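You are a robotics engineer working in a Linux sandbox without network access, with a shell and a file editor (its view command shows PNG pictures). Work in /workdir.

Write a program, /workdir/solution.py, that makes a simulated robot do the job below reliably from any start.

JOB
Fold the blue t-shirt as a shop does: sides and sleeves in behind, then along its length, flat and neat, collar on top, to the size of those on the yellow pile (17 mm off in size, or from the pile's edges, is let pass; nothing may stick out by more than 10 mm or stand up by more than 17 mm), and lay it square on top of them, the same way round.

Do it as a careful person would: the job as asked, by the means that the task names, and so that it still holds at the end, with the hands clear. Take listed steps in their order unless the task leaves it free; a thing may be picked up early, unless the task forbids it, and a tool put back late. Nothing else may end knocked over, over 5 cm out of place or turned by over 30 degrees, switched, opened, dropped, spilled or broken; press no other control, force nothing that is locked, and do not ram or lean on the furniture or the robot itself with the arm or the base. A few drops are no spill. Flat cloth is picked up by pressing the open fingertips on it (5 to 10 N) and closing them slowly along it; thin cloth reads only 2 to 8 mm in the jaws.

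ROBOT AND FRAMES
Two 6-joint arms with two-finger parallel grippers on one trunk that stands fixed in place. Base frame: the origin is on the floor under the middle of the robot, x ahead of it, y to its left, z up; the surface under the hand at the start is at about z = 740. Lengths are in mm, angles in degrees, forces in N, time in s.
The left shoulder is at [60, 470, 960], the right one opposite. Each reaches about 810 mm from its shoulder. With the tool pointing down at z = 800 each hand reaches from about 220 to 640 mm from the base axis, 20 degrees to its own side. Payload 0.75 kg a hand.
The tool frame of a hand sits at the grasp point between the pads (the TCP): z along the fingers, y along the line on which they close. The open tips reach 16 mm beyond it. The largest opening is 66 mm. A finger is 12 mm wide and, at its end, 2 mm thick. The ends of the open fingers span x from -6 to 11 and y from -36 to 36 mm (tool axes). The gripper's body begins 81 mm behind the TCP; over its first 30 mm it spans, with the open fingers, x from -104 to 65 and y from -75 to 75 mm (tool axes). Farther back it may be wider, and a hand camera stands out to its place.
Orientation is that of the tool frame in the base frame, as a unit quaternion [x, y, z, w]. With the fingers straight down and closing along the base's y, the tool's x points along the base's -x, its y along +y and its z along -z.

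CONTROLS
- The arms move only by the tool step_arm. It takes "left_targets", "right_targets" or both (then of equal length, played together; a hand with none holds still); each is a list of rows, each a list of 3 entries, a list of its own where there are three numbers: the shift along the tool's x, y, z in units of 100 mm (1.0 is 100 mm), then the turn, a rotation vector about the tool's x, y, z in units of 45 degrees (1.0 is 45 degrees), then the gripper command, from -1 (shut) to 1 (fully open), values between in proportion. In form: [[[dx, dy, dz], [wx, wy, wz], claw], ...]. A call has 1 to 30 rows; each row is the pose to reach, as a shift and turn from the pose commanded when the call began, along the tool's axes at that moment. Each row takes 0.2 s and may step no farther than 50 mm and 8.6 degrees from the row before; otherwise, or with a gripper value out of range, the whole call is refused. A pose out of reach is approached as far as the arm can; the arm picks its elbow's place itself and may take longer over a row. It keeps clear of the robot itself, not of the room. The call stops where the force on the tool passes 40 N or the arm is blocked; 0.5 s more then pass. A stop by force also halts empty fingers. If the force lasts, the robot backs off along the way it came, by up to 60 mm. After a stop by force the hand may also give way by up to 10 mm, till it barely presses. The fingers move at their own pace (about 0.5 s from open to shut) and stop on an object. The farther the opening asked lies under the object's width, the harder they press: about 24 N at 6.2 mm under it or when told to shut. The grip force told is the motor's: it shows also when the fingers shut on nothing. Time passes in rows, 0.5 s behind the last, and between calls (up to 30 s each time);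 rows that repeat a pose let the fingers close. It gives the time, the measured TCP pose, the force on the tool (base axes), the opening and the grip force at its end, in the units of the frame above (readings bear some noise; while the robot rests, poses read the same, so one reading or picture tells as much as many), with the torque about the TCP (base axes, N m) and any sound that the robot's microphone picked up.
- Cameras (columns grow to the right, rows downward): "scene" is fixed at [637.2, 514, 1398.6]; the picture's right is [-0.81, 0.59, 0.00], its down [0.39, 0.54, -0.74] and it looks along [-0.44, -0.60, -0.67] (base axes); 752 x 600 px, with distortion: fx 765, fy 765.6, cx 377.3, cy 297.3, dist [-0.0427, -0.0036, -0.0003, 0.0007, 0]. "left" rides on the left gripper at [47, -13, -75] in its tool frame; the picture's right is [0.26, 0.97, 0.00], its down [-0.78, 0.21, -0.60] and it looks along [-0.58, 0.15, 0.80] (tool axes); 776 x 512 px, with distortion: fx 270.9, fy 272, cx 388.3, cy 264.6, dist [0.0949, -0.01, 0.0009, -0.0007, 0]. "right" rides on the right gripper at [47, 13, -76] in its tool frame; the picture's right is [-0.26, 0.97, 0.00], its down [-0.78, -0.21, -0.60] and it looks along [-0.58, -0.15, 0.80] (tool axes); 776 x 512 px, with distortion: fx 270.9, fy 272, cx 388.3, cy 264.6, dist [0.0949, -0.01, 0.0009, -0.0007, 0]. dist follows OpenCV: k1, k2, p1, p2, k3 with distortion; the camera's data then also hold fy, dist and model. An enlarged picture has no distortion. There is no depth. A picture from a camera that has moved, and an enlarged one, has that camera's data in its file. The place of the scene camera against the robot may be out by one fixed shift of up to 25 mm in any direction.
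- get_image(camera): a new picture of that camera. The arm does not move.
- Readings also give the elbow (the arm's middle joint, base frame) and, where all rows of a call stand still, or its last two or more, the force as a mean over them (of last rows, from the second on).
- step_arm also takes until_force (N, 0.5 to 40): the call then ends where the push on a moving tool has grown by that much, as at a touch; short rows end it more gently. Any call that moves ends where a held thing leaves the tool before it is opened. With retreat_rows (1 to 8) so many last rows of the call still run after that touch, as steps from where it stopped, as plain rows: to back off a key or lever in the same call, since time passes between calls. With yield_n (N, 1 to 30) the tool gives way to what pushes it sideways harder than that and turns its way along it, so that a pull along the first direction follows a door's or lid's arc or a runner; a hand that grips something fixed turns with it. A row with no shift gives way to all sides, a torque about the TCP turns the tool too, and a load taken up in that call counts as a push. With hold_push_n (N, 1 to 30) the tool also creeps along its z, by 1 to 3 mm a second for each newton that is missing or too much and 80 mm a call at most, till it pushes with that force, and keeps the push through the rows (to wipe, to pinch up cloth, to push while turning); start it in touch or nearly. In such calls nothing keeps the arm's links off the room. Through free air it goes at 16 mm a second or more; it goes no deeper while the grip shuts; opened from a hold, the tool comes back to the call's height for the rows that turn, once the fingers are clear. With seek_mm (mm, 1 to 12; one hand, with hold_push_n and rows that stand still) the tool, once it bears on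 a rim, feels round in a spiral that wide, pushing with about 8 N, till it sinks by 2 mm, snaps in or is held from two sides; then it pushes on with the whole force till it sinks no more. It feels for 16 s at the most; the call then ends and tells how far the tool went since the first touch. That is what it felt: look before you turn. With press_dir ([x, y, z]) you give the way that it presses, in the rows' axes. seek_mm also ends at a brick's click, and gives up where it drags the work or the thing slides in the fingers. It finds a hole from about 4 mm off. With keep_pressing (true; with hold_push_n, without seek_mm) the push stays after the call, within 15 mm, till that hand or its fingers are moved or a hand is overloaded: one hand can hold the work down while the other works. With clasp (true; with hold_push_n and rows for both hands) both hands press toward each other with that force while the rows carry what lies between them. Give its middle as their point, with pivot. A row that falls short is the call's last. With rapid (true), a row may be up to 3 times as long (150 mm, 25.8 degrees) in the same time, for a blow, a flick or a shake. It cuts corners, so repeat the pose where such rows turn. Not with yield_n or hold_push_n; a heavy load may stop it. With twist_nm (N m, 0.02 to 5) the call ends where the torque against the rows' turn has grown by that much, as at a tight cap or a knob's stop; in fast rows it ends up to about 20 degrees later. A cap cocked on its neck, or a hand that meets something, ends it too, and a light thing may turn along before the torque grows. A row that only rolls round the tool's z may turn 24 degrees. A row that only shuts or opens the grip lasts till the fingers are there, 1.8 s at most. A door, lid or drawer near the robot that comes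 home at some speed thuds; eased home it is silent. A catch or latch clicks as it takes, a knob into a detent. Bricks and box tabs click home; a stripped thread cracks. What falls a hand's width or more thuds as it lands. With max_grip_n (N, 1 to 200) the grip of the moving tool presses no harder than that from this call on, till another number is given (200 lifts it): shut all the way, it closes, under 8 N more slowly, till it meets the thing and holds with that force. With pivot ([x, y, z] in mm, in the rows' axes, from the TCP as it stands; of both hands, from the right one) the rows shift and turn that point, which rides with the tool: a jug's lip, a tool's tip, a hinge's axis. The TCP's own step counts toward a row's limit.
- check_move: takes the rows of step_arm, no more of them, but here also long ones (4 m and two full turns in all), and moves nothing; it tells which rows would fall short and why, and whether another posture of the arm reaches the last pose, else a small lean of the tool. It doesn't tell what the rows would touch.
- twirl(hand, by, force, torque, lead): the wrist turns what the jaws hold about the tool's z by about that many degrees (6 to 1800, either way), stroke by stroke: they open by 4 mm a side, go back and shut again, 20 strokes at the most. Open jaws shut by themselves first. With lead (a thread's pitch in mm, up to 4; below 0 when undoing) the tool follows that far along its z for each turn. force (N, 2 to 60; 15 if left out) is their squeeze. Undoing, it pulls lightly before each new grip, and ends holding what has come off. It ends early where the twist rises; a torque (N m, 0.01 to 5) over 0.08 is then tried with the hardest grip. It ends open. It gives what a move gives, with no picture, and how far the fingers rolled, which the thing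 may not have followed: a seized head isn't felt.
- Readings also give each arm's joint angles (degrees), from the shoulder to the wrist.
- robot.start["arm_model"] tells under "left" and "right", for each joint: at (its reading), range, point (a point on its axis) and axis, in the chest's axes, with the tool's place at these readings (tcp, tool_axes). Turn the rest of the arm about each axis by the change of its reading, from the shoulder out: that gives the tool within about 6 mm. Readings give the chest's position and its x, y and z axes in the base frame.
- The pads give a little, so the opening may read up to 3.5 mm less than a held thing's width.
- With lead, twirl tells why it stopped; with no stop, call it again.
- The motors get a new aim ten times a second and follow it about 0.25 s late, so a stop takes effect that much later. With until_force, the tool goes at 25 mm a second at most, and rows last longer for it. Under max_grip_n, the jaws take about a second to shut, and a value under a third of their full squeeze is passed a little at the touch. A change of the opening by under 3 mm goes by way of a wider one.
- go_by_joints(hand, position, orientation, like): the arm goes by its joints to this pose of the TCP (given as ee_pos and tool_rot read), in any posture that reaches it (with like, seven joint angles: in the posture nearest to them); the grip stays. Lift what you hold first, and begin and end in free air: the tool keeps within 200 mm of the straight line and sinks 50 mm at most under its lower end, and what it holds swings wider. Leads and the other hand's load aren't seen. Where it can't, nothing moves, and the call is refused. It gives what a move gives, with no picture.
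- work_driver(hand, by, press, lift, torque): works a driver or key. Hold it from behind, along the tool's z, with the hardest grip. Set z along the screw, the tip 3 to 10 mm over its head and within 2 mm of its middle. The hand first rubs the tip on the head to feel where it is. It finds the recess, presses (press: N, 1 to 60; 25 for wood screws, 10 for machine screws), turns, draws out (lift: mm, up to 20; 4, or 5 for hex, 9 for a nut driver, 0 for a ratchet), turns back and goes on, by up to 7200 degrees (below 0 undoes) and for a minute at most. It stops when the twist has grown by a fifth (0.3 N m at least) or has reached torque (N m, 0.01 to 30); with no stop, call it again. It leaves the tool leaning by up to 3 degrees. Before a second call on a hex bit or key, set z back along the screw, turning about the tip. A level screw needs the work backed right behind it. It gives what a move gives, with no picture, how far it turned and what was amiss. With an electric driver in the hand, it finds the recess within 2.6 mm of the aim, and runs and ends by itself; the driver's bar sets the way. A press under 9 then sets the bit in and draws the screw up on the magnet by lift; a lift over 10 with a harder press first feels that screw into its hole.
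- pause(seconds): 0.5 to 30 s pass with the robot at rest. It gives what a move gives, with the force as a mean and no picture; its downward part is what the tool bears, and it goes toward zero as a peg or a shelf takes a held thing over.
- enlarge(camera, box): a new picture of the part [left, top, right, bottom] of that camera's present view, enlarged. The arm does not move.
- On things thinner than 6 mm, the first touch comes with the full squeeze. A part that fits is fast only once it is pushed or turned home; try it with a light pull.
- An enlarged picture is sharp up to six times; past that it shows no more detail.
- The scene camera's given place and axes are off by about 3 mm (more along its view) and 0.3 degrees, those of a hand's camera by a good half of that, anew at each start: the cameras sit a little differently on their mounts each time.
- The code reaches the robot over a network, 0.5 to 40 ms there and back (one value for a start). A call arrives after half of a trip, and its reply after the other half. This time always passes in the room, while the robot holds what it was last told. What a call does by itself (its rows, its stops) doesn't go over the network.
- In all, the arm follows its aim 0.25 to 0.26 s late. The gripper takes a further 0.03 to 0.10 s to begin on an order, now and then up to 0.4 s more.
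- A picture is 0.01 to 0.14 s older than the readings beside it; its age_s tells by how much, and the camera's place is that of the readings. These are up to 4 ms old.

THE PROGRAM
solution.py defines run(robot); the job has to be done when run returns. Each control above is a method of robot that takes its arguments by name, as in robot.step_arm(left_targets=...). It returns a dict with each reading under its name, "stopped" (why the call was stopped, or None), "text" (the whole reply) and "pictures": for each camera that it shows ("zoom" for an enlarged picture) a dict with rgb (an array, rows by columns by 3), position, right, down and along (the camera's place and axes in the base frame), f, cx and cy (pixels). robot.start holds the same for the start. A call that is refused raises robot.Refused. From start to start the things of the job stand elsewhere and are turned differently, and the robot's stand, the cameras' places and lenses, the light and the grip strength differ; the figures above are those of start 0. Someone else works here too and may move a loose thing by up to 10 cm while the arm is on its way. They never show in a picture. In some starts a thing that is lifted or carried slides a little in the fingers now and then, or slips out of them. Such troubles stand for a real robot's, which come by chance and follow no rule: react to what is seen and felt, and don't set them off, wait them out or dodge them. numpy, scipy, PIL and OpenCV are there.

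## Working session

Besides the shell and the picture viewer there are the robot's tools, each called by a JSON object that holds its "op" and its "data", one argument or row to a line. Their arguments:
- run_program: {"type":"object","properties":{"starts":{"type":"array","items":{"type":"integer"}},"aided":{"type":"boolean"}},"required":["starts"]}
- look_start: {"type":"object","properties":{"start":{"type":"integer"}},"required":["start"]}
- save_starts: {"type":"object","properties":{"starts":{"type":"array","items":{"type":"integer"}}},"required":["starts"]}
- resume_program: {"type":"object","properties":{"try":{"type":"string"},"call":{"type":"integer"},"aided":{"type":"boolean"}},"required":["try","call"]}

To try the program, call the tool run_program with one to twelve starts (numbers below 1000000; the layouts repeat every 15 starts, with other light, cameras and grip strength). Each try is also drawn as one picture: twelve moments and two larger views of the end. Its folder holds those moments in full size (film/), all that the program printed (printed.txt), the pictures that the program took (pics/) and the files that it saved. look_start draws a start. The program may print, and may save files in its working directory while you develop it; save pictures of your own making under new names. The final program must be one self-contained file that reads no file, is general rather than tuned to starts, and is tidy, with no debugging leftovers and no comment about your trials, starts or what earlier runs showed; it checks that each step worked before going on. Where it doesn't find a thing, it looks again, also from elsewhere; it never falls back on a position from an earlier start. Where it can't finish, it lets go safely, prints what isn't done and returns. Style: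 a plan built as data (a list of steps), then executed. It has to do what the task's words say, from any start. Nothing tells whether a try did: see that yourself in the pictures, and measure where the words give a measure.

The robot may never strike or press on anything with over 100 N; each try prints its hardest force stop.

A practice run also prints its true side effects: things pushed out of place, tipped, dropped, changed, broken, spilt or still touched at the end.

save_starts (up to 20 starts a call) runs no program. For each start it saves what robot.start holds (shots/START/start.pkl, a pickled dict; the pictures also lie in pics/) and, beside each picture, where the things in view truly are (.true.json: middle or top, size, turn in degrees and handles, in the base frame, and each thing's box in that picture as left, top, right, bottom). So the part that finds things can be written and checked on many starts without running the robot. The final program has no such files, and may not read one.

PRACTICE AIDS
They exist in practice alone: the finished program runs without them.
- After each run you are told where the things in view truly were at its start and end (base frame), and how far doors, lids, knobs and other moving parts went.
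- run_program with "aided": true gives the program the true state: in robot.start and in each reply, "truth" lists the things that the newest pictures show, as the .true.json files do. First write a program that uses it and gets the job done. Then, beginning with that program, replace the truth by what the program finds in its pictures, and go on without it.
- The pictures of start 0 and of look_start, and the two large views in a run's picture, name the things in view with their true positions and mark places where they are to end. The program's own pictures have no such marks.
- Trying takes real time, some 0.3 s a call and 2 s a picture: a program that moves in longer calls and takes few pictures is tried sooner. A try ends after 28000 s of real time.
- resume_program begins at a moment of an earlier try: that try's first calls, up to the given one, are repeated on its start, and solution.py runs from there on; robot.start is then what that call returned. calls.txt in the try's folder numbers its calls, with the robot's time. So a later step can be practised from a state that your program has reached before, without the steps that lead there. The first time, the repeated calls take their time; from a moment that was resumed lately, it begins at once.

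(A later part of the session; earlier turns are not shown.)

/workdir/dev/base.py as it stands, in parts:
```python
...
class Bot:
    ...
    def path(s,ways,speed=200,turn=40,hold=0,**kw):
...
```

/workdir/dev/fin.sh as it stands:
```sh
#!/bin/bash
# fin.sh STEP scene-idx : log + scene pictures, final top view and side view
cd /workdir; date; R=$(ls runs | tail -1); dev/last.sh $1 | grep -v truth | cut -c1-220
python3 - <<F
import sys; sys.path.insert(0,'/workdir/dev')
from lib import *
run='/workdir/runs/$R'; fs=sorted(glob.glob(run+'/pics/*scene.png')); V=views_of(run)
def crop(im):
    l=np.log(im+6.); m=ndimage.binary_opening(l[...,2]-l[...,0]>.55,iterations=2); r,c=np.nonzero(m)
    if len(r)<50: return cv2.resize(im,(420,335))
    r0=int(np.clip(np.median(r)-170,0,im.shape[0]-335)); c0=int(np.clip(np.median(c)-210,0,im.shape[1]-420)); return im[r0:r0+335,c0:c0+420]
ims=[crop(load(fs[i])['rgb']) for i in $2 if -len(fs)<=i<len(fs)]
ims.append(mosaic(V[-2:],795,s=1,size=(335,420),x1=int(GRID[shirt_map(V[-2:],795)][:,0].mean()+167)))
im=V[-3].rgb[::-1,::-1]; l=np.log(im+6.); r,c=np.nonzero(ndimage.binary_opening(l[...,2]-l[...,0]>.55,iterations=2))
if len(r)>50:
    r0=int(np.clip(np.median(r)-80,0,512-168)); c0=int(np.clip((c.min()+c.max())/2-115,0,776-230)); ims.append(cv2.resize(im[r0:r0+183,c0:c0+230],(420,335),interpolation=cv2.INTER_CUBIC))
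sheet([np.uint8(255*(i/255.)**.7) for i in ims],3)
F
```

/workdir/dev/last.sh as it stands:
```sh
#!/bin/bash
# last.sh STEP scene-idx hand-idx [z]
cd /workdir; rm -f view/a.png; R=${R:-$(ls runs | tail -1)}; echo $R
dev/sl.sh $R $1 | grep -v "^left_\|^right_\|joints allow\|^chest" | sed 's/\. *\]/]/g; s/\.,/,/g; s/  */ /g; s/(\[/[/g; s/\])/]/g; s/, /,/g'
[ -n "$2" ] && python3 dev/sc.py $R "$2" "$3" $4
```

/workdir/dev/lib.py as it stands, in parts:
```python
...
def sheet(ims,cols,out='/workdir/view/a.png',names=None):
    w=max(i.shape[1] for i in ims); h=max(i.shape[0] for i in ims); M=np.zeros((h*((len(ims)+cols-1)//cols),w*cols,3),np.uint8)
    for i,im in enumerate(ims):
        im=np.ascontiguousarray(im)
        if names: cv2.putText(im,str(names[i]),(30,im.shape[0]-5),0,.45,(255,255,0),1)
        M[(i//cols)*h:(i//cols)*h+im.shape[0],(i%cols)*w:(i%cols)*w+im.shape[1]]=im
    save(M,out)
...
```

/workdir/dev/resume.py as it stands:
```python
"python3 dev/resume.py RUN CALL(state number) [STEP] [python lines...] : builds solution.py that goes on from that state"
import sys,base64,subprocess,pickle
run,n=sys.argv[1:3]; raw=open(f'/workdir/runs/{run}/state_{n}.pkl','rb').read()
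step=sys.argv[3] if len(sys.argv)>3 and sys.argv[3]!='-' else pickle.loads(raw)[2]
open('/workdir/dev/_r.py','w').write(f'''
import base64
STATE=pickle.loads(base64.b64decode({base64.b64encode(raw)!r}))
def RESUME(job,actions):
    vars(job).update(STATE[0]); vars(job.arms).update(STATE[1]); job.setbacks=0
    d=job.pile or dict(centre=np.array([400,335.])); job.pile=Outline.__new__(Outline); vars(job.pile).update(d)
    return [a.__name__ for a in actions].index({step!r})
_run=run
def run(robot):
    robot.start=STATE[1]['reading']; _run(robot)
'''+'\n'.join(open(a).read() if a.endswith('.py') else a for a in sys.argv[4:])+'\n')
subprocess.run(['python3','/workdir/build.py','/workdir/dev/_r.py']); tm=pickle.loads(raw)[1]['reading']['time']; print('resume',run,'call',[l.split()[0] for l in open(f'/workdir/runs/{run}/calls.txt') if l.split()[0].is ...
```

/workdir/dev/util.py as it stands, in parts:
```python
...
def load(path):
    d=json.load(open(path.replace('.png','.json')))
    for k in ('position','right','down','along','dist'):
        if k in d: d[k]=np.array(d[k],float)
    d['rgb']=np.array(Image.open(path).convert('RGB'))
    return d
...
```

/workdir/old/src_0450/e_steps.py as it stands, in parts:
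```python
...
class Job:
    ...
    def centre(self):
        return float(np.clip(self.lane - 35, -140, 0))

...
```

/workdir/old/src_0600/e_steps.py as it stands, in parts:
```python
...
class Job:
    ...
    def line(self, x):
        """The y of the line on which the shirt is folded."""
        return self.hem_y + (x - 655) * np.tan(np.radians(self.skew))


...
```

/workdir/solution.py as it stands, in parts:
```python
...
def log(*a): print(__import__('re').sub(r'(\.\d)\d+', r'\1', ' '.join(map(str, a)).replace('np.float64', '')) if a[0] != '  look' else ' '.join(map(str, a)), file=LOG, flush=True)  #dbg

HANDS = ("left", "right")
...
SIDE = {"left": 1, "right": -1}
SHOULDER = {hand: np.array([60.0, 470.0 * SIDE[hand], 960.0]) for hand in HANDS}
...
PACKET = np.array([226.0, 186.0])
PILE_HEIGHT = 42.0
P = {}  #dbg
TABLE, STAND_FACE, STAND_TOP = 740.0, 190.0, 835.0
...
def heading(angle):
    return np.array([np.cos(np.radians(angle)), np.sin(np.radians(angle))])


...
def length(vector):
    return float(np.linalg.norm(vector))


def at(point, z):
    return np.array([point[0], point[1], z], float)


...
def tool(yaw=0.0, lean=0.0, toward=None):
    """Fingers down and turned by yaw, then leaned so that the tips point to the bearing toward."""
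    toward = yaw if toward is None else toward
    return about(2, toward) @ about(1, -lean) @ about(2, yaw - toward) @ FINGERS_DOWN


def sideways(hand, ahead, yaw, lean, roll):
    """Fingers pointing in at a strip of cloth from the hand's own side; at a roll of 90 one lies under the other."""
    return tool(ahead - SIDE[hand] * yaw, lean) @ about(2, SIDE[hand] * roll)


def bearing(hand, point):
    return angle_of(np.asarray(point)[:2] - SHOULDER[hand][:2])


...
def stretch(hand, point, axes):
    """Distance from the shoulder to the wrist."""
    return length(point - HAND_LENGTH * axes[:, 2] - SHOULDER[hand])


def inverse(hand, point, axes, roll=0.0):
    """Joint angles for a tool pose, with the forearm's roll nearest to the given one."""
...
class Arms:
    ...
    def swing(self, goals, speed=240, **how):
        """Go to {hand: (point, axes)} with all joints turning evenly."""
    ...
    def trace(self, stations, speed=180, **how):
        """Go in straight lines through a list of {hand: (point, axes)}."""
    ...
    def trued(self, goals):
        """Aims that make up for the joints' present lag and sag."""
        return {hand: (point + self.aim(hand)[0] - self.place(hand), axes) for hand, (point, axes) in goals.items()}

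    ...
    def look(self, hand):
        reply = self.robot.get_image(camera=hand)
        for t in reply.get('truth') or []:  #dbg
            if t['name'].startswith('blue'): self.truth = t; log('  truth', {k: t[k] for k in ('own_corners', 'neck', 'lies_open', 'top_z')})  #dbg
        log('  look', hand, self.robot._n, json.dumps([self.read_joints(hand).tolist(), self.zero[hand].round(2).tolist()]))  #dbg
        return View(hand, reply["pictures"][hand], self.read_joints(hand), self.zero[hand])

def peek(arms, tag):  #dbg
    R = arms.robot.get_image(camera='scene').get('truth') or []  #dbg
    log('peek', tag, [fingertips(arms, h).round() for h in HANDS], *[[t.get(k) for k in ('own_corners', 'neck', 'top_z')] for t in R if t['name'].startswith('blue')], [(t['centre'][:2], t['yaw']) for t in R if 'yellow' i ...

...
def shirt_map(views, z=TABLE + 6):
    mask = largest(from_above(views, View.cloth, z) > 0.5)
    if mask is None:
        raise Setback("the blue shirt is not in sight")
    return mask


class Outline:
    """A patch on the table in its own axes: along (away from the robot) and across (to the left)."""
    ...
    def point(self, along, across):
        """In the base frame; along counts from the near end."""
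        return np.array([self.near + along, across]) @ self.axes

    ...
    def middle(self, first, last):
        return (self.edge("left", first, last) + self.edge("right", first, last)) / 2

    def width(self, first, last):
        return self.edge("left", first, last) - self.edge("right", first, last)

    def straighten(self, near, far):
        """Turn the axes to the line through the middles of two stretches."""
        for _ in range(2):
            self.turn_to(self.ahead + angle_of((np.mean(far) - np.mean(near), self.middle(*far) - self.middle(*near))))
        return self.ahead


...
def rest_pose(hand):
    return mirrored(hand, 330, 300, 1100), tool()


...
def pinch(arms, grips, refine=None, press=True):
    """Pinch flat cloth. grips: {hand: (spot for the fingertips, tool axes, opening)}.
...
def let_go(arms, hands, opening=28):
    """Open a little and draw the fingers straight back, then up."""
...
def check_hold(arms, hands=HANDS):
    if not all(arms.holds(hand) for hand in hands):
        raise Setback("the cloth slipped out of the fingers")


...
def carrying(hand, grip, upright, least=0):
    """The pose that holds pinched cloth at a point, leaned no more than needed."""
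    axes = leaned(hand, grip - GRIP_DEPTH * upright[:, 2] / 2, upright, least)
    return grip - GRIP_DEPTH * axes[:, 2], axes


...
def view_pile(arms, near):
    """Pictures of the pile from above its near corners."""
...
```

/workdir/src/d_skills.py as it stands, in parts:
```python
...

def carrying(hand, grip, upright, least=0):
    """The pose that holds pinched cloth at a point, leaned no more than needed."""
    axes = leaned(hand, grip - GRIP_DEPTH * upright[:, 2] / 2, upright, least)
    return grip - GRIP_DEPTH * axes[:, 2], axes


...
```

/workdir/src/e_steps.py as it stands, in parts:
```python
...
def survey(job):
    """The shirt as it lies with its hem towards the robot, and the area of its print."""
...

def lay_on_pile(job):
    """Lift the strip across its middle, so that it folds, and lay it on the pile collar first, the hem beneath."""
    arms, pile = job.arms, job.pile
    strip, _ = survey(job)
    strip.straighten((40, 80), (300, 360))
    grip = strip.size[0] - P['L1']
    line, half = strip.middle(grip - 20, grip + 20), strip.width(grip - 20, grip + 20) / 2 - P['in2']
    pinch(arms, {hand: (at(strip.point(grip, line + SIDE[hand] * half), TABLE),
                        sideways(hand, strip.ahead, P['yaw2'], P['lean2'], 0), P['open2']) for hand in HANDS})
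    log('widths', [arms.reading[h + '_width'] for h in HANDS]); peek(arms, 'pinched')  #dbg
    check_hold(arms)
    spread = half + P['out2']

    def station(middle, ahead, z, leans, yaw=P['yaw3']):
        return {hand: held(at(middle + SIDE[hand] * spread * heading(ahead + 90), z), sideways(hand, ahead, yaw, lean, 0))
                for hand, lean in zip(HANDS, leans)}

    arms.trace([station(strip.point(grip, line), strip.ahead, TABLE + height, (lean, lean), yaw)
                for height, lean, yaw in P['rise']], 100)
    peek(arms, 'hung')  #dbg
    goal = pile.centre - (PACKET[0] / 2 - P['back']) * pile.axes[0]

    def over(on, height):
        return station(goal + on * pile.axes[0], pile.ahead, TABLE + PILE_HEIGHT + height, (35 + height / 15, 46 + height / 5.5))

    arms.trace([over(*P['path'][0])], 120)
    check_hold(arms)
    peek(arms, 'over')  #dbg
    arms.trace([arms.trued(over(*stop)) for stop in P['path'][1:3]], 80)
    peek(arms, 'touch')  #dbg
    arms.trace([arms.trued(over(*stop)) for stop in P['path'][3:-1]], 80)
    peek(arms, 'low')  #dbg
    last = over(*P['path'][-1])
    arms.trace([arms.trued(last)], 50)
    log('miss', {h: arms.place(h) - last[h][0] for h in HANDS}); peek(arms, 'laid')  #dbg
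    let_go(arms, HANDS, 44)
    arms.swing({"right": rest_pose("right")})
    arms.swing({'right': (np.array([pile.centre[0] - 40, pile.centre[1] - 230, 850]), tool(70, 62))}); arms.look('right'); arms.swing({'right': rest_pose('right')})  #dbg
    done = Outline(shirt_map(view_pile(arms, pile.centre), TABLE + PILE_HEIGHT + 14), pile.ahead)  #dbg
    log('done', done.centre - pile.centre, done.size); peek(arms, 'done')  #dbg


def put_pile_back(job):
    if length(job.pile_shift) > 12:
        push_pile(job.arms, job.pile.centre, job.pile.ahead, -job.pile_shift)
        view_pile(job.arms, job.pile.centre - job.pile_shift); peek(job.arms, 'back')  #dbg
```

{"op": "resume_program", "data": {
  "try": "083_start7",
  "call": 171,
  "aided": true
}}

```text
start 7: the program ran to its end; ended at 361 s after 58 calls; force stops 0; side effects: tee pile was pushed out of place; picture: runs/087_start7/film.png
truly, at the start (base frame, mm): blue t-shirt middle [423.0, 50.0, 768.0], its own corners (two of the hem, then the upper outer ends) [[493.0, 16.0, 742.0], [396.0, 16.0, 741.0], [459.0, 129.0, 741.0], [460.0, 83.0, 777.0]], the middle of its top edge [447.0, 87.0, 769.0], 22% lying open; folded yellow t-shirt middle [399.0, 338.0, 771.0], turned -90.0 degrees; folded yellow t-shirt middle [409.0, 341.0, 750.0], turned -93.0 degrees; red tape gun middle [539.0, -306.0, 769.0], turned 10.0 degrees
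truly, at the end (base frame, mm): blue t-shirt middle [393.0, 263.0, 798.0], its own corners (two of the hem, then the upper outer ends) [[424.0, 114.0, 742.0], [398.0, 293.0, 784.0], [422.0, 274.0, 789.0], [469.0, 257.0, 786.0]], the middle of its top edge [496.0, 290.0, 794.0], 30% lying open; folded yellow t-shirt middle [400.0, 260.0, 771.0], turned -90.0 degrees; brown carton left wall middle [345.0, -455.0, 749.0], turned to 2.0 degrees (shut 90.0, open 0.0); brown carton left bottom flap middle [255.0, -455.0, 749.0], turned to 0.0 degrees (shut 90.0, open 0.0); brown carton left top flap middle [435.0, -455.0, 749.0], turned to 0.0 degrees (shut 90.0, open 0.0); red tape gun middle [539.0, -306.0, 769.0], turned 10.0 degrees; folded yellow t-shirt middle [410.0, 262.0, 750.0], turned -93.0 degrees; brown carton middle [345.0, -490.0, 742.0], turned -90.0 degrees; brown carton front bottom flap middle [251.0, -490.0, 742.0], turned to 0.0 degrees (shut 90.0, open 0.0); brown carton front top flap middle [439.0, -490.0, 742.0], turned to 0.0 degrees (shut 90.0, open 0.0)
truly, parts that move: brown carton left wall turns from 90 (shut) to 0 (open) degrees: 2 at the start, 2 to 2 on the way, 2 at the end; brown carton left bottom flap turns from 90 (shut) to 0 (open) degrees: 0 at the start, 0 to 0 on the way, 0 at the end; brown carton left top flap turns from 90 (shut) to 0 (open) degrees: 0 at the start, 0 to 0 on the way, 0 at the end; brown carton front bottom flap turns from 90 (shut) to 0 (open) degrees: 0 at the start, 0 to 0 on the way, 0 at the end; brown carton front top flap turns from 90 (shut) to 0 (open) degrees: 0 at the start, 0 to 0 on the way, 0 at the end; light switch rocker turns from -7 (shut) to 7 (open) degrees: 7 at the start, 7 to 7 on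 the way, 7 at the end; brown carton back top flap turns from 90 (shut) to 0 (open) degrees: 0 at the start, 0 to 0 on the way, 0 at the end; brown carton back wall turns from 90 (shut) to 0 (open) degrees: 178 at the start, 178 to 178 on the way, 178 at the end
```

```bash
cd /workdir && dev/fin.sh fold_length "[1,2,4,5,6,7,8,9,10]"
```

```text
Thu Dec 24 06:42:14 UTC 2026
087_start7
===== fold_length call 1 t 281.7
pinch miss {left: [0.1,1.6,3.7],right: [-0.1,0.5,8.6]}
STOP stopped in row 4 (right hand): the held thing left the tool; the commanded pose is now the measured one [stopped in row 4 (right hand): the held thing left the tool; the commanded pose 
widths [3.4,3.2]
peek roll0 [[534,76,887],[533,-69,886]] [[[465,-85,742],[451,46,752],[560,71,741],[559,10,753]],[628,44,743],900] [[399,260],-90)]
peek roll1 [[540,73,904],[540,-65,904]] [[[521,-114,748],[482,50,745],[558,70,741],[564,10,753]],[634,44,742],917] [[399,260],-90)]
peek roll2 [[433,81,864],[434,-70,862]] [[[487,-132,742],[474,50,744],[550,68,741],[551,7,751]],[621,41,742],877] [[399,260],-90)]
peek roll3 [[338,71,790],[338,-63,793]] [[[451,-148,742],[444,45,742],[505,57,742],[505,-1,753]],[571,31,742],809] [[399,260],-90)]
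peek roll4 [[321,77,753],[324,-70,758]] [[[447,-148,743],[437,46,742],[492,57,741],[490,0,754]],[554,33,742],786] [[399,260],-90)]
===== drag call 22 t 307.7
packet [433. -26] 0 [244. 262] widths [204,228,250,248,208] middles [-6,-18,-27,-22,0]
peek packet [[ 296,167,1153],[ 296,-167,1155]] [[[454,-148,742],[437,46,742],[492,57,741],[493,1,754]],[556,36,743],786] [[399,260],-90)]
scoop [ 0.8 -8.6 2] 1.6 2
peek scooped [[434,65,764],[ 330,-298,1074]] [[[454,-148,742],[437,46,742],[492,57,741],[493,1,754]],[556,36,742],786] [[400,260],-90)]
width 4.6
peek drag0 [[420,141,839],[ 330,-298,1075]] [[[440,-55,742],[424,144,785],[439,140,765],[476,100,765]],[502,150,761],858] [[400,260],-90)]
peek drag1 [[413,243,840],[ 330,-298,1075]] [[[434,40,742],[415,216,786],[432,192,785],[479,173,794]],[506,202,785],857] [[400,260],-90)]
peek drag2 [[397,346,806],[ 330,-298,1075]] [[[424,114,742],[397,294,785],[421,275,789],[467,257,787]],[496,290,794],830] [[400,260],-90)]
done [ 6. -15] [218. 252]
peek done [[ 327,298,1118],[ 330,-301,1072]] [[[424,114,742],[398,293,784],[422,274,789],[469,257,786]],[496,290,794],831] [[400,260],-90)]
===== end call 59
```

View /workdir/view/a.png

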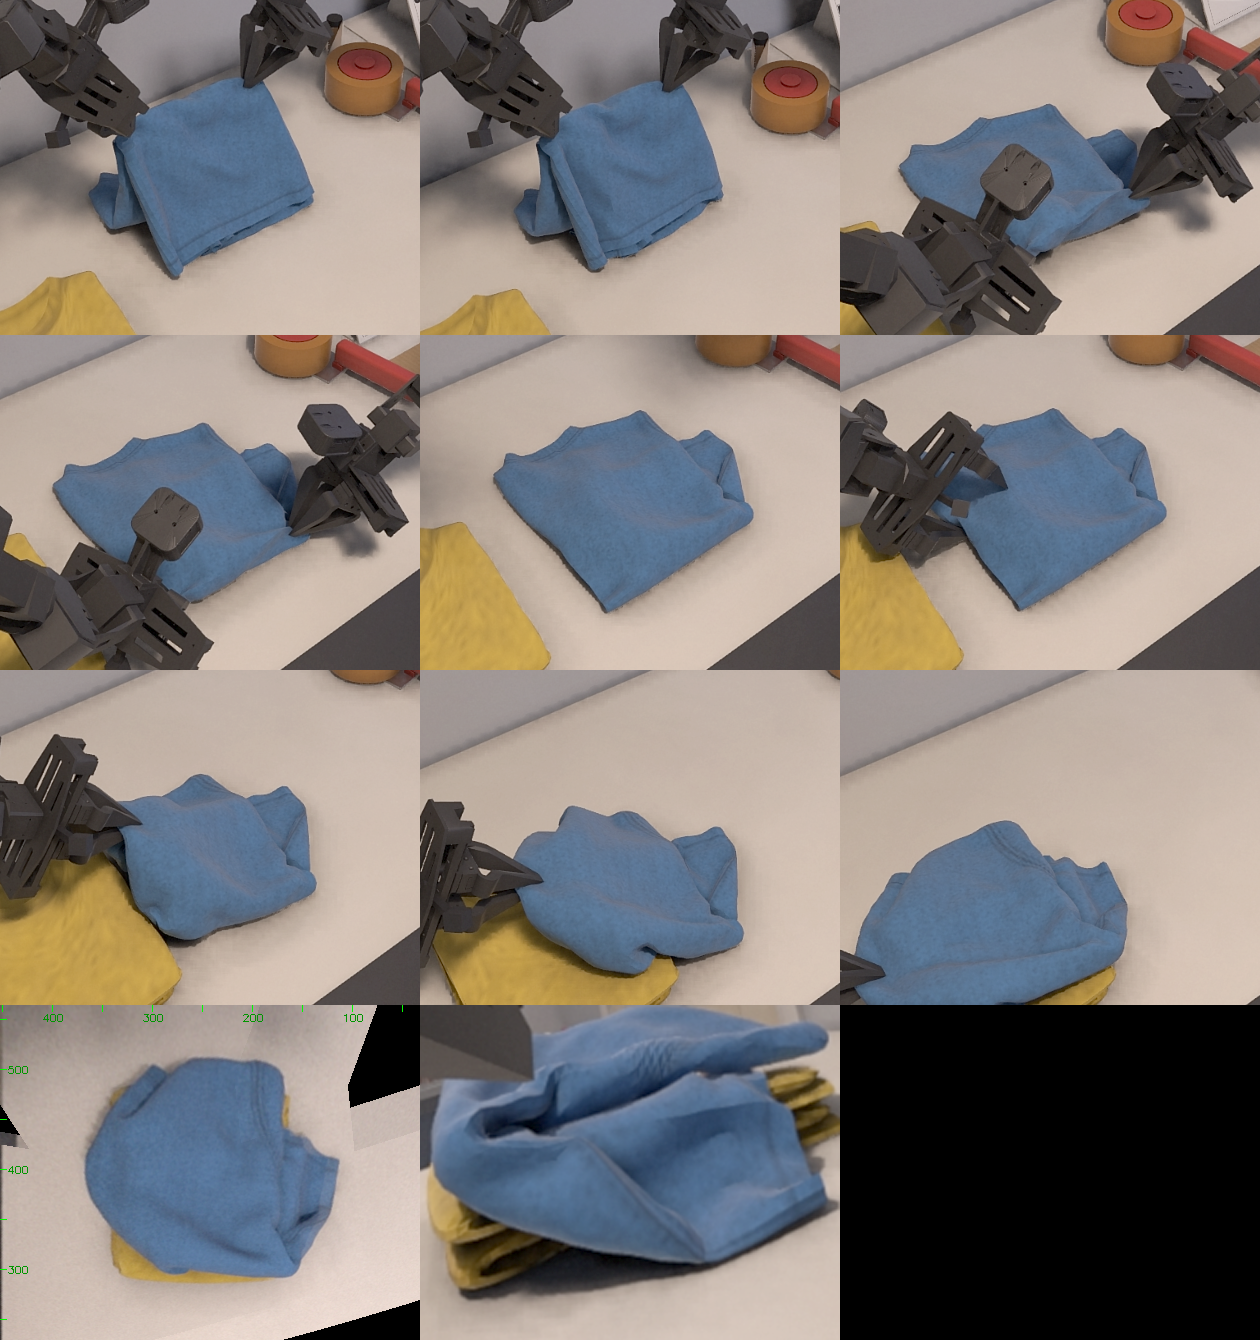

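```bash
cd /workdir && ls shots | tr '\n' ' '; python3 - <<'E'
import json,glob
for s in range(15):
    fs=glob.glob(f'/workdir/shots/{s}/pics/*true.json')
    T={}
    for f in fs:
        d=json.load(open(f))
        for t in (d if isinstance(d,list) else d.get('things',d.get('truth',[]))): T[(t['name'],tuple(t.get('centre',t.get('top',[0]))))]=t
    print(s,[(k[0][:12],[round(v) for v in k[1]],round(t.get('yaw',0))) for k,t in T.items() if 'carton' not in k[0] and 'blue' not in k[0] and not ('yellow' in k[0] and k[1][2]<760)])
E
sed -n 1,60p dev/lib.py
```

```text
0 1 10 11 12 13 14 2 3 4 5 6 7 8 9 0 [('folded yello', [415, 335, 771], -86), ('red tape gun', [589, -256, 769], 10)]
1 [('folded yello', [396, 341, 771], -99), ('red tape gun', [589, -256, 769], 10)]
2 [('red tape gun', [589, -456, 769], 10), ('folded yello', [524, 155, 771], -79)]
3 [('folded yello', [398, 260, 771], -103), ('red tape gun', [489, -356, 769], 10)]
4 [('folded yello', [451, 189, 771], -83)]
5 [('folded yello', [433, 138, 771], -85), ('light switch', [733, 70, 1193], 0)]
6 [('folded yello', [469, 265, 771], -102)]
7 [('folded yello', [399, 338, 771], -90), ('red tape gun', [539, -306, 769], 10)]
8 [('folded yello', [411, 251, 771], -94), ('red tape gun', [489, -356, 769], 10)]
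9 [('folded yello', [423, 314, 771], -88), ('red tape gun', [539, -306, 769], 10)]
10 [('folded yello', [384, 95, 771], -91)]
11 [('folded yello', [426, 100, 771], -81), ('red tape gun', [639, -506, 769], 10)]
12 [('folded yello', [410, 312, 771], -83), ('red tape gun', [539, -306, 769], 10)]
13 [('folded yello', [476, 224, 771], -97), ('red tape gun', [539, -406, 769], 10)]
14 [('folded yello', [429, 345, 771], -98), ('red tape gun', [589, -256, 769], 10)]
import sys,os,glob,json,re,numpy as np,cv2,runpy
from PIL import Image
sys.path.insert(0,'/workdir/dev')
from util import load,save
_c=os.getcwd(); os.chdir('/tmp')
exec(''.join(open(f).read() for f in sorted(glob.glob('/workdir/src/*.py'))))
os.chdir(_c)
def log(*a): print(*a)
def views_of(run):
    "views of a try, from its log"
    L=[(m.group(1),int(m.group(2)),json.loads(m.group(3))) for m in re.finditer(r'look (\w+) (\d+) (.*)',open(run+'/log.txt').read())]
    fs=sorted(f for f in glob.glob(run+'/pics/*.png') if re.search(r'\d_(left|right).png',f))[-len(L):]
    V=[]
    for f,(h,n,(q,z)) in zip(fs,L):
        assert h in f,(f,h)
        v=View(h,load(f),np.array(q),np.array(z)); v.n=n; v.f=f; V.append(v)
    return V
def top(v,z=742,xr=(170,720),yr=(-450,450),s=1.5,dim=True):
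    xs=np.arange(xr[1],xr[0],-s); ys=np.arange(yr[1],yr[0],-s)
    P=np.stack(list(np.meshgrid(xs,ys,indexing='ij'))+[np.full((len(xs),len(ys)),z)],-1)
    c,r,ok=v.project(P); im=cv2.remap(v.rgb,np.float32(c),np.float32(r),cv2.INTER_LINEAR)
    if dim: im[~ok]=im[~ok]//2
    for x in range(200,800,100): cv2.line(im,(0,int((xr[1]-x)/s)),(8,int((xr[1]-x)/s)),(0,255,0)); cv2.putText(im,str(x),(9,int((xr[1]-x)/s)+4),0,.35,(0,255,0))
    for y in range(-600,700,100): cv2.line(im,(int((yr[1]-y)/s),0),(int((yr[1]-y)/s),8),(0,255,0)); cv2.putText(im,str(y),(int((yr[1]-y)/s)-10,18),0,.35,(0,255,0))
    return im
def raw(v,k=.5): return cv2.resize(v.rgb[::-1,::-1],None,fx=k,fy=k,interpolation=cv2.INTER_AREA)
def sheet(ims,cols,out='/workdir/view/a.png',names=None):
    w=max(i.shape[1] for i in ims); h=max(i.shape[0] for i in ims); M=np.zeros((h*((len(ims)+cols-1)//cols),w*cols,3),np.uint8)
    for i,im in enumerate(ims):
        im=np.ascontiguousarray(im)
        if names: cv2.putText(im,str(names[i]),(30,im.shape[0]-5),0,.45,(255,255,0),1)
        M[(i//cols)*h:(i//cols)*h+im.shape[0],(i%cols)*w:(i%cols)*w+im.shape[1]]=im
    save(M,out)
def mosaic(vs,z=750,s=1.5,size=(335,420),yc=None,x1=700):
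    if yc is None:
        try: yc=GRID[shirt_map(vs,z)][:,1].mean()
        except Setback: yc=0
    xs=x1-s*np.arange(size[0]); ys=yc+s*size[1]/2-s*np.arange(size[1])
    Pn=np.stack(list(np.meshgrid(xs,ys,indexing='ij'))+[np.full(size,z)],-1); T=np.zeros(size+(3,)); W=np.zeros(size)
    for v in vs:
        c,r,ok=v.project(Pn); d=np.linalg.norm(Pn-v.position,axis=-1); w=ok*((v.position[2]-z)/d)**30/d**2
        T+=w[...,None]*cv2.remap(v.rgb,np.float32(c),np.float32(r),cv2.INTER_CUBIC); W+=w
    im=np.uint8(T/np.maximum(W,1e-300)[...,None])
    for x in range(200,800,50): cv2.line(im,(0,int((x1-x)/s)),(6,int((x1-x)/s)),(0,255,0)); x%100 or cv2.putText(im,str(x),(7,int((x1-x)/s)+4),0,.35,(0,120,0))
    for y in range(-600,700,50): cv2.line(im,(int((ys[0]-y)/s),0),(int((ys[0]-y)/s),6),(0,255,0)); y%100 or cv2.putText(im,str(y),(int((ys[0]-y)/s)-10,16),0,.35,(0,120,0))
    return im
```

```bash
cd /workdir && python3 - <<'E'
import sys; sys.path.insert(0,'dev')
from lib import *
ims=[]
for s in range(15):
    p=load(f'shots/{s}/pics/'+[f for f in os.listdir(f'shots/{s}/pics') if f.endswith('scene.png')][0])
    sc=2.5; xs=np.arange(900,170,-sc); ys=np.arange(560,-240,-sc)
    Pn=np.stack(list(np.meshgrid(xs,ys,indexing='ij'))+[np.full((len(xs),len(ys)),740.)],-1)
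    R=np.column_stack([p['right'],p['down'],p['along']]); L=(Pn-p['position'])@R
    x,y=L[...,0]/L[...,2],L[...,1]/L[...,2]; g=1+p['dist'][0]*(x*x+y*y)
    im=cv2.remap(p['rgb'],np.float32(x*g*p['f']+p['cx']),np.float32(y*g*p['f']+p['cy']),cv2.INTER_LINEAR)
    for X in range(200,900,50): cv2.line(im,(300,int((900-X)/sc)),(320 if X%100==0 else 308,int((900-X)/sc)),(0,255,0)); X%100 or cv2.putText(im,str(X),(272,int((900-X)/sc)+4),0,.35,(255,0,0))
    ims.append(im)
sheet(ims,5,names=list(range(15)))
E
```

```text
(no output)
```

View /workdir/view/a.png

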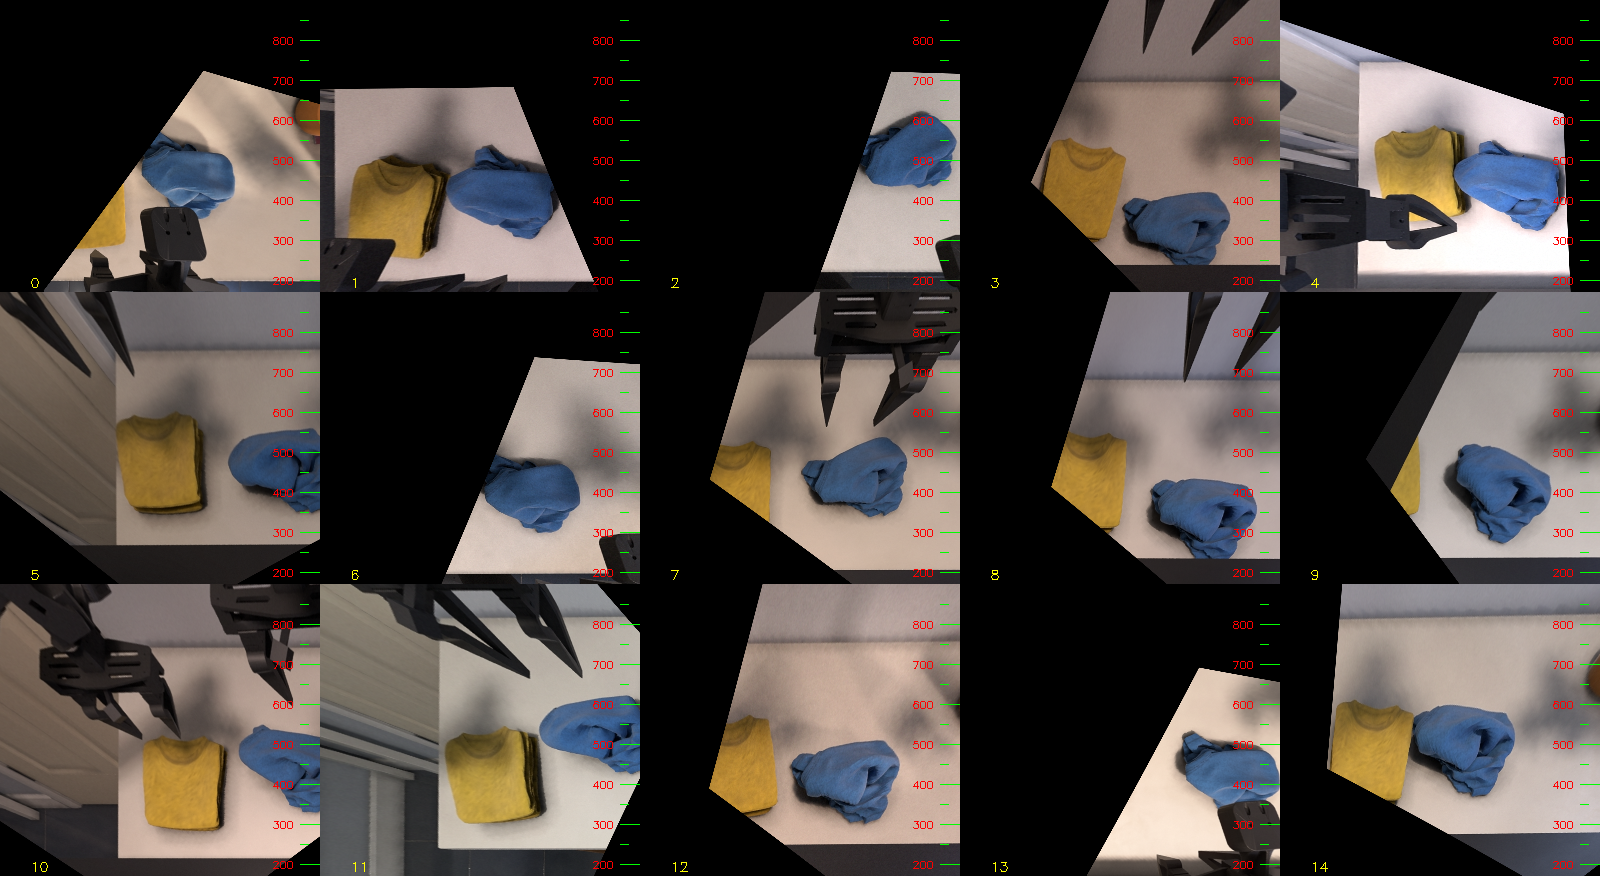

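```bash
cd /workdir && python3 - <<'E'
s=open('src/e_steps.py').read()
old=s[s.index("def lay_on_pile("):s.index("def put_pile_back(")]
new='''def lay_on_pile(job):
    """Raise the strip across its middle, take it behind the pile and draw it over the far edge, which turns the hem under.

    The shoulders never leave the surface, so the sleeves stay in.
    """
    arms, pile = job.arms, job.pile
    strip, _ = survey(job)
    strip.straighten((40, 80), (300, 360))
    grip = strip.size[0] - P['L1']
    line, half = strip.middle(grip - 20, grip + 20), strip.width(grip - 20, grip + 20) / 2 - P['in2']
    pinch(arms, {hand: (at(strip.point(grip, line + SIDE[hand] * half), TABLE),
                        sideways(hand, strip.ahead, P['yaw2'], P['lean2'], 0), P['open2']) for hand in HANDS})
    log('widths', [arms.reading[h + '_width'] for h in HANDS])  #dbg
    check_hold(arms)

    def station(middle, ahead, height):
        return {hand: carrying(hand, at(middle + SIDE[hand] * (half + P['out2']) * heading(ahead + 90), TABLE + height),
                               sideways(hand, ahead, P['yaw3'], P['lean3'], 0)) for hand in HANDS}

    def over(back, height, aside=0):
        return arms.trued(station(pile.centre + np.array([PACKET[0] / 2 - back, aside]) @ pile.axes, pile.ahead, height))

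    start, corner = strip.point(grip, line), pile.centre + np.array([PACKET[0] / 2, -PACKET[1] / 2]) @ pile.axes
    behind = ((corner - start) @ strip.axes[0] + P['behind']) * strip.axes[0]
    arms.trace([station(start + part * behind, strip.ahead, height) for part, height in P['rise']], 110)
    arms.trace([arms.trued(station(start + behind, strip.ahead, P['high']))], 60)
    peek(arms, 'hung')  #dbg
    for k, part in enumerate(P['path']):
        arms.trace([over(*stop) for stop in part], 70)
        peek(arms, k)  #dbg
    check_hold(arms)
    let_go(arms, HANDS, 40)
    arms.swing({"right": rest_pose("right")})
    arms.swing({'right': (np.array([pile.centre[0] - 60, pile.centre[1] - 240, 850]), tool(70, 62))}); arms.look('right'); arms.swing({'right': rest_pose('right')})  #dbg
    done = Outline(shirt_map(view_pile(arms, pile.centre), TABLE + PILE_HEIGHT + 14), pile.ahead)  #dbg
    log('done', done.centre - pile.centre, done.size, 'widths', [round(done.width(a, a + 10)) for a in range(15, 210, 45)]); peek(arms, 'done')  #dbg


'''
open('src/e_steps.py','w').write(s.replace(old,new))
E
cat > dev/p.py <<'E'
P.update(lay=[(646,385),(556,352),(410,235),(285,110),(214,16)])
P.update(open=34, taut=3, up=[(-15,60),(-70,125),(-135,150)], down=[(-120,125),(-60,85),(-22,48)], h=14, u1=84, u2=172, drag=4)
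P.update(L1=243, in2=25, yaw2=80, lean2=27, open2=38, out2=3, yaw3=74, lean3=32, behind=92, high=162)
P.update(rise=[(.2,60),(.55,120),(.97,160)])
P.update(path=[[(-70,163,-120),(-20,163,4)],[(20,163,4),(75,158,4)],[(130,140,4),(180,108,4)],[(208,76,4),(217,60,4)]])
STOP_AT=('put_pile_back',)
E
python3 dev/resume.py 083_start7 69 lay_on_pile dev/p.py;  python3 - <<'E'
import sys; sys.path.insert(0,'/workdir')
import os; os.chdir('/tmp')
from solution import *
for p in ((396+113+70,256-120-72,903),(396+113+20,260-72,903),(396+113-20,260-72,903),(396+113-217,260-72,800)):
  for h,dy in (('right',0),('left',144)):
    try: q,a=carrying(h,np.array(p,float)+(0,dy,0),sideways(h,0,74,32,0)); print(p,h,a[:,2].round(2).tolist(),inverse(h,q,a).round())
    except Setback as e: print(e)
E
```

```text
resume 083_start7 call ['169', '170', '171'] lay_on_pile
(579, 64, 903) right [0.48, 0.86, -0.19] [ 40.  55.  63. -52. -25.  24.]
(579, 64, 903) left [0.15, -0.51, -0.85] [-18.  36.  71. -31.  59.  70.]
the right hand does not reach [528. 185. 908.]
(529, 188, 903) left [0.15, -0.51, -0.85] [ -4.  22.  94. -36.  58.  88.]
the right hand does not reach [488. 185. 908.]
(489, 188, 903) left [0.15, -0.51, -0.85] [ -4.  16. 104. -38.  54.  91.]
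(292, 188, 800) right [0.18, 0.62, -0.77] [70. 57. 55.  5. 28. -8.]
(292, 188, 800) left [0.15, -0.51, -0.85] [ -9.   4. 152. -74.  30. 133.]
```

```bash
cd /workdir && python3 - <<'E'
import sys; sys.path.insert(0,'/workdir')
import os; os.chdir('/tmp')
from solution import *
for yaw in (66,58,52):
 for p in ((579,64,903),(529,188,903),(529,165,903),(529,145,903),(489,188,903),(489,165,903),(420,188,890),(292,188,800)):
  h='right'
  try: q,a=carrying(h,np.array(p,float),sideways(h,0,yaw,32,0)); print(yaw,p,round(length(np.array(p[:2])-SHOULDER[h][:2])),a[:,2].round(2).tolist(),inverse(h,q,a).round(),round(stretch(h,q,a)))
  except Setback as e: print(yaw,p,round(length(np.array(p[:2])-SHOULDER[h][:2])),'no')
E
grep "^  t=" runs/084_start7/log.txt | grep " r \[" | sed -n 9,16p | cut -c1-170
```

```text
66 (579, 64, 903) 745 [0.55, 0.82, -0.16] [ 42.  55.  65. -38. -24.  17.] 541
66 (529, 188, 903) 808 no
66 (529, 165, 903) 789 no
66 (529, 145, 903) 773 [0.5, 0.86, -0.12] [ 50.  61.  53. -29. -20.  16.] 566
66 (489, 188, 903) 785 no
66 (489, 165, 903) 766 [0.47, 0.86, -0.18] [ 54.  58.  56. -27. -16.  17.] 560
66 (420, 188, 890) 750 [0.39, 0.81, -0.44] [ 60.  54.  56.  29.   7. -33.] 561
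66 (292, 188, 800) 698 [0.25, 0.59, -0.77] [71. 57. 55. -6. 28. 10.] 562
58 (579, 64, 903) 745 [0.53, 0.7, -0.48] [ 43.  53.  55.  38.  14. -49.] 562
58 (529, 188, 903) 808 no
58 (529, 165, 903) 789 no
58 (529, 145, 903) 773 [0.56, 0.81, -0.18] [ 52.  60.  53. -17. -14.  11.] 566
58 (489, 188, 903) 785 no
58 (489, 165, 903) 766 [0.53, 0.81, -0.24] [56. 57. 56. -9. -9.  7.] 561
58 (420, 188, 890) 750 [0.46, 0.77, -0.44] [ 62.  54.  56. -22.   6.  25.] 560
58 (292, 188, 800) 698 [0.32, 0.56, -0.77] [ 73.  57.  54. -16.  31.  27.] 565
52 (579, 64, 903) 745 [0.57, 0.67, -0.47] [ 45.  52.  56.  24.  11. -29.] 560
52 (529, 188, 903) 808 no
52 (529, 165, 903) 789 no
52 (529, 145, 903) 773 [0.6, 0.78, -0.17] [ 53.  60.  53.   2. -13.  -1.] 565
52 (489, 188, 903) 785 no
52 (489, 165, 903) 766 [0.58, 0.79, -0.21] [ 57.  58.  56.  14. -12. -10.] 560
52 (420, 188, 890) 750 [0.54, 0.81, -0.25] [ 63.  55.  63.  27. -15. -18.] 546
52 (292, 188, 800) 698 [0.37, 0.55, -0.75] [ 74.  57.  55. -25.  30.  40.] 563
  t=307.8 r=152 #19 r [ 488.  167. 1043.] err [  5.6  -2.6 -17.1] rot 2 w 3.1 F [-4.3, -8.7, 0.5] q [ 54.  53.  49. -27. -17.  27.]
  t=309.7 r=176 #21 r [454. 170. 988.] err [  5.5  -1.8 -31.1] rot 3 w 3.1 F [3.8, 9.3, -3.1] q [ 58.  50.  57. -18.  -7.  17.]
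  t=313.2 r=219 #23 r [308. 171. 894.] err [  2.3  -5.5 -21.4] rot 2 w 3.1 F [2.1, 1.6, -1.4] q [ 69.  44.  73. -11.   5.  16.]
  t=315.3 r=249 #25 r [297. 176. 840.] err [  2.5  -6.9 -13.7] rot 2 w 3.1 F [-2.3, -7.5, 1.2] q [ 72.  50.  67. -33.  14.  39.]
  t=321.7 r=310 #27 r [297. 176. 842.] err [  2.8  -6.2 -15.4] rot 2 w 44.0 F [0.9, -0.1, 1.9] q [ 72.  50.  67. -33.  15.  38.]
  t=323.4 r=320 #28 r [291. 164. 943.] err [  3.8  -5.8 -30.5] rot 3 w 44.0 F [-0.3, -0.5, -3.5] q [ 72.  39.  68. -20.  24.  25.]
  t=326.8 r=324 #29 r [ 330. -300. 1100.] err [ 3.3  1.9 -6.3] rot 1 w 44.0 F [3.7, 2.2, 2.1] q [32. -7. 91.  0. 97. 32.]
  t=329.7 r=327 #30 r [356.  26. 850.] err [ 77.8 -67.3  43.1] rot 24 w 44.0 F [0.3, 0.8, 1.0] q [ 54.  34. 107. -33. -26.  23.]
```

```bash
cd /workdir && python3 - <<'E'
s=open('src/d_skills.py').read()
s=s.replace('''def carrying(hand, grip, upright, least=0):''','''def carrying(hand, grip, upright, limit=570):''').replace("upright[:, 2] / 2, upright, least)","upright[:, 2] / 2, upright, 0, limit)")
open('src/d_skills.py','w').write(s)
s=open('src/e_steps.py').read()
s=s.replace('''    def station(middle, ahead, height):
        return {hand: carrying(hand, at(middle + SIDE[hand] * (half + P['out2']) * heading(ahead + 90), TABLE + height),
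                               sideways(hand, ahead, P['yaw3'], P['lean3'], 0)) for hand in HANDS}
''','''    def station(middle, ahead, height):
        grips = {hand: at(middle + SIDE[hand] * (half + P['out2']) * heading(ahead + 90), TABLE + height) for hand in HANDS}
        yaws = {hand: max(P['yaw3'], SIDE[hand] * (ahead - bearing(hand, grips[hand]))) for hand in HANDS}
        return {hand: carrying(hand, grips[hand], sideways(hand, ahead, yaws[hand], P['lean3'], 0), 586) for hand in HANDS}
''')
open('src/e_steps.py','w').write(s)
s=open('dev/p.py').read()
s=s.replace("yaw3=74","yaw3=60").replace("[[(-70,163,-120),(-20,163,4)],[(20,163,4),(75,158,4)]","[[(-70,163,-130),(-25,163,-50)],[(20,163,4),(75,158,4)]")
open('dev/p.py','w').write(s)
E
grep -n "carrying(" src/*.py | cut -c1-150; python3 dev/resume.py 083_start7 69 lay_on_pile dev/p.py;  python3 - <<'E'
import sys; sys.path.insert(0,'/workdir')
import os; os.chdir('/tmp')
from solution import *
for p in ((600,-68,902),(579,54,903),(534,134,903),(489,188,903),(434,188,898),(380,188,880),(292,188,800)):
  h='right'; yaw=max(60,bearing(h,p))
  try: q,a=carrying(h,np.array(p,float),sideways(h,0,yaw,32,0),586); print(p,a[:,2].round(2).tolist(),inverse(h,q,a).round(),round(stretch(h,q,a)))
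  except Setback as e: print(p,'no')
E
```

```text
src/d_skills.py:83:def carrying(hand, grip, upright, limit=570):
src/d_skills.py:186:    arms.swing({OTHER[hand]: rest_pose(OTHER[hand]), hand: carrying(hand, at(start, TABLE + 150), axes)}, jaws=opening)
src/d_skills.py:192:                {hand: carrying(hand, at(end - 30 * heading(way), TABLE + 150), axes)}], 120)
src/e_steps.py:60:    arms.trace([{hand: carrying(hand, at((430, job.middle), 860), tool(bearing(hand, (430, job.middle))))}])
src/e_steps.py:223:        return {each: carrying(each, spots[each] + at(np.array([taut[each] + on, across]) @ shirt.axes, height), axes[each])
src/e_steps.py:297:        return {hand: carrying(hand, grips[hand], sideways(hand, ahead, yaws[hand], P['lean3'], 0), 586) for hand in HANDS}
src/f_plan.py:27:        arms.trace([{hand: carrying(hand, at(arms.place(hand), 920), arms.aim(hand)[1]) for hand in low}])
resume 083_start7 call ['169', '170', '171'] lay_on_pile
(600, -68, 902) [0.29, 0.48, -0.83] [ 32.  50.  46.  18.  55. -35.] 578
(579, 54, 903) [0.45, 0.64, -0.62] [ 42.  55.  45.  20.  31. -31.] 580
(534, 134, 903) [0.5, 0.76, -0.41] [ 50.  58.  47.  32.  11. -39.] 576
(489, 188, 903) [0.51, 0.84, -0.17] [ 56.  63.  47. -13. -10.  10.] 578
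(434, 188, 898) [0.43, 0.75, -0.5] [60. 56. 48.  0. 16. -0.] 575
(380, 188, 880) [0.33, 0.67, -0.67] [64. 55. 46.  0. 30. -0.] 578
(292, 188, 800) [0.19, 0.53, -0.83] [71. 60. 45.  0. 40. -0.] 580
```

{"op": "resume_program", "data": {
  "try": "083_start7",
  "call": 171,
  "aided": true
}}

```text
start 7: the program ran to its end; ended at 341 s after 36 calls; force stops 0; side effects: tee pile was pushed out of place; picture: runs/088_start7/film.png
truly, at the start (base frame, mm): blue t-shirt middle [423.0, 50.0, 768.0], its own corners (two of the hem, then the upper outer ends) [[493.0, 16.0, 742.0], [396.0, 16.0, 741.0], [459.0, 129.0, 741.0], [460.0, 83.0, 777.0]], the middle of its top edge [447.0, 87.0, 769.0], 22% lying open; folded yellow t-shirt middle [399.0, 338.0, 771.0], turned -90.0 degrees; folded yellow t-shirt middle [409.0, 341.0, 750.0], turned -93.0 degrees; red tape gun middle [539.0, -306.0, 769.0], turned 10.0 degrees
truly, at the end (base frame, mm): blue t-shirt middle [389.0, 253.0, 793.0], its own corners (two of the hem, then the upper outer ends) [[413.0, 129.0, 742.0], [437.0, 250.0, 788.0], [472.0, 295.0, 787.0], [469.0, 221.0, 789.0]], the middle of its top edge [515.0, 285.0, 781.0], 36% lying open; brown carton left wall middle [345.0, -455.0, 749.0], turned to 2.0 degrees (shut 90.0, open 0.0); brown carton left bottom flap middle [255.0, -455.0, 749.0], turned to 0.0 degrees (shut 90.0, open 0.0); brown carton left top flap middle [435.0, -455.0, 749.0], turned to 0.0 degrees (shut 90.0, open 0.0); red tape gun middle [539.0, -306.0, 769.0], turned 10.0 degrees; folded yellow t-shirt middle [410.0, 262.0, 750.0], turned -93.0 degrees; brown carton middle [345.0, -490.0, 742.0], turned -90.0 degrees; brown carton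 front bottom flap middle [251.0, -490.0, 742.0], turned to 0.0 degrees (shut 90.0, open 0.0); brown carton front top flap middle [439.0, -490.0, 742.0], turned to 0.0 degrees (shut 90.0, open 0.0)
truly, parts that move: brown carton left wall turns from 90 (shut) to 0 (open) degrees: 2 at the start, 2 to 2 on the way, 2 at the end; brown carton left bottom flap turns from 90 (shut) to 0 (open) degrees: 0 at the start, 0 to 0 on the way, 0 at the end; brown carton left top flap turns from 90 (shut) to 0 (open) degrees: 0 at the start, 0 to 0 on the way, 0 at the end; brown carton front bottom flap turns from 90 (shut) to 0 (open) degrees: 0 at the start, 0 to 0 on the way, 0 at the end; brown carton front top flap turns from 90 (shut) to 0 (open) degrees: 0 at the start, 0 to 0 on the way, 0 at the end; light switch rocker turns from -7 (shut) to 7 (open) degrees: 7 at the start, 7 to 7 on the way, 7 at the end
```

```bash
cd /workdir && dev/fin.sh lay_on_pile "[1,2,3,4,5,6,7]"
```

```text
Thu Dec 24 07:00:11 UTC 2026
088_start7
===== lay_on_pile call 1 t 281.7
peek flat [[ 295,167,1153],[ 297,-169,1156]] [[[216,-42,742],[219,42,753],[563,71,742],[565,12,754]],[631,47,742],770] [[399,260],-90)]
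flat 206.9 [430. 206] 1.2e-14 0 widths [185,182,183,186,186,186,193,204] middles [6,3,3,3,5,7,9,10]
pinch miss {left: [2.3,1.6,3.5],right: [1.8,3. ,9.3]}
widths [2.7,6.6]
peek hung [[605,77,898],[607,-62,895]] [[[546,-92,742],[510,57,748],[568,72,741],[583,15,747]],[659,46,743],910] [[399,260],-90)]
peek 0 [[537,275,898],[542,134,899]] [[[535,71,745],[520,194,759],[580,251,741],[599,166,742]],[668,217,743],913] [[399,260],-90)]
peek 1 [[439,333,902],[433,189,876]] [[[506,134,742],[499,249,785],[531,308,746],[554,245,746]],[598,311,742],913] [[399,260],-90)]
peek 2 [[328,328,850],[334,193,868]] [[[412,132,742],[446,248,784],[491,301,783],[489,227,786]],[528,292,764],877] [[399,260],-90)]
peek 3 [[296,330,801],[293,188,802]] [[[413,130,742],[437,251,788],[471,295,787],[468,221,789]],[515,285,781],826] [[399,260],-90)]
done [ -2. -19] [238. 232] widths [192,214,226,214,204]
peek done [[ 330,297,1121],[ 332,-301,1076]] [[[413,129,742],[437,250,788],[472,295,787],[469,221,789]],[515,285,781],828] [[399,260],-90)]
===== put_pile_back call 37 t 340.9
```

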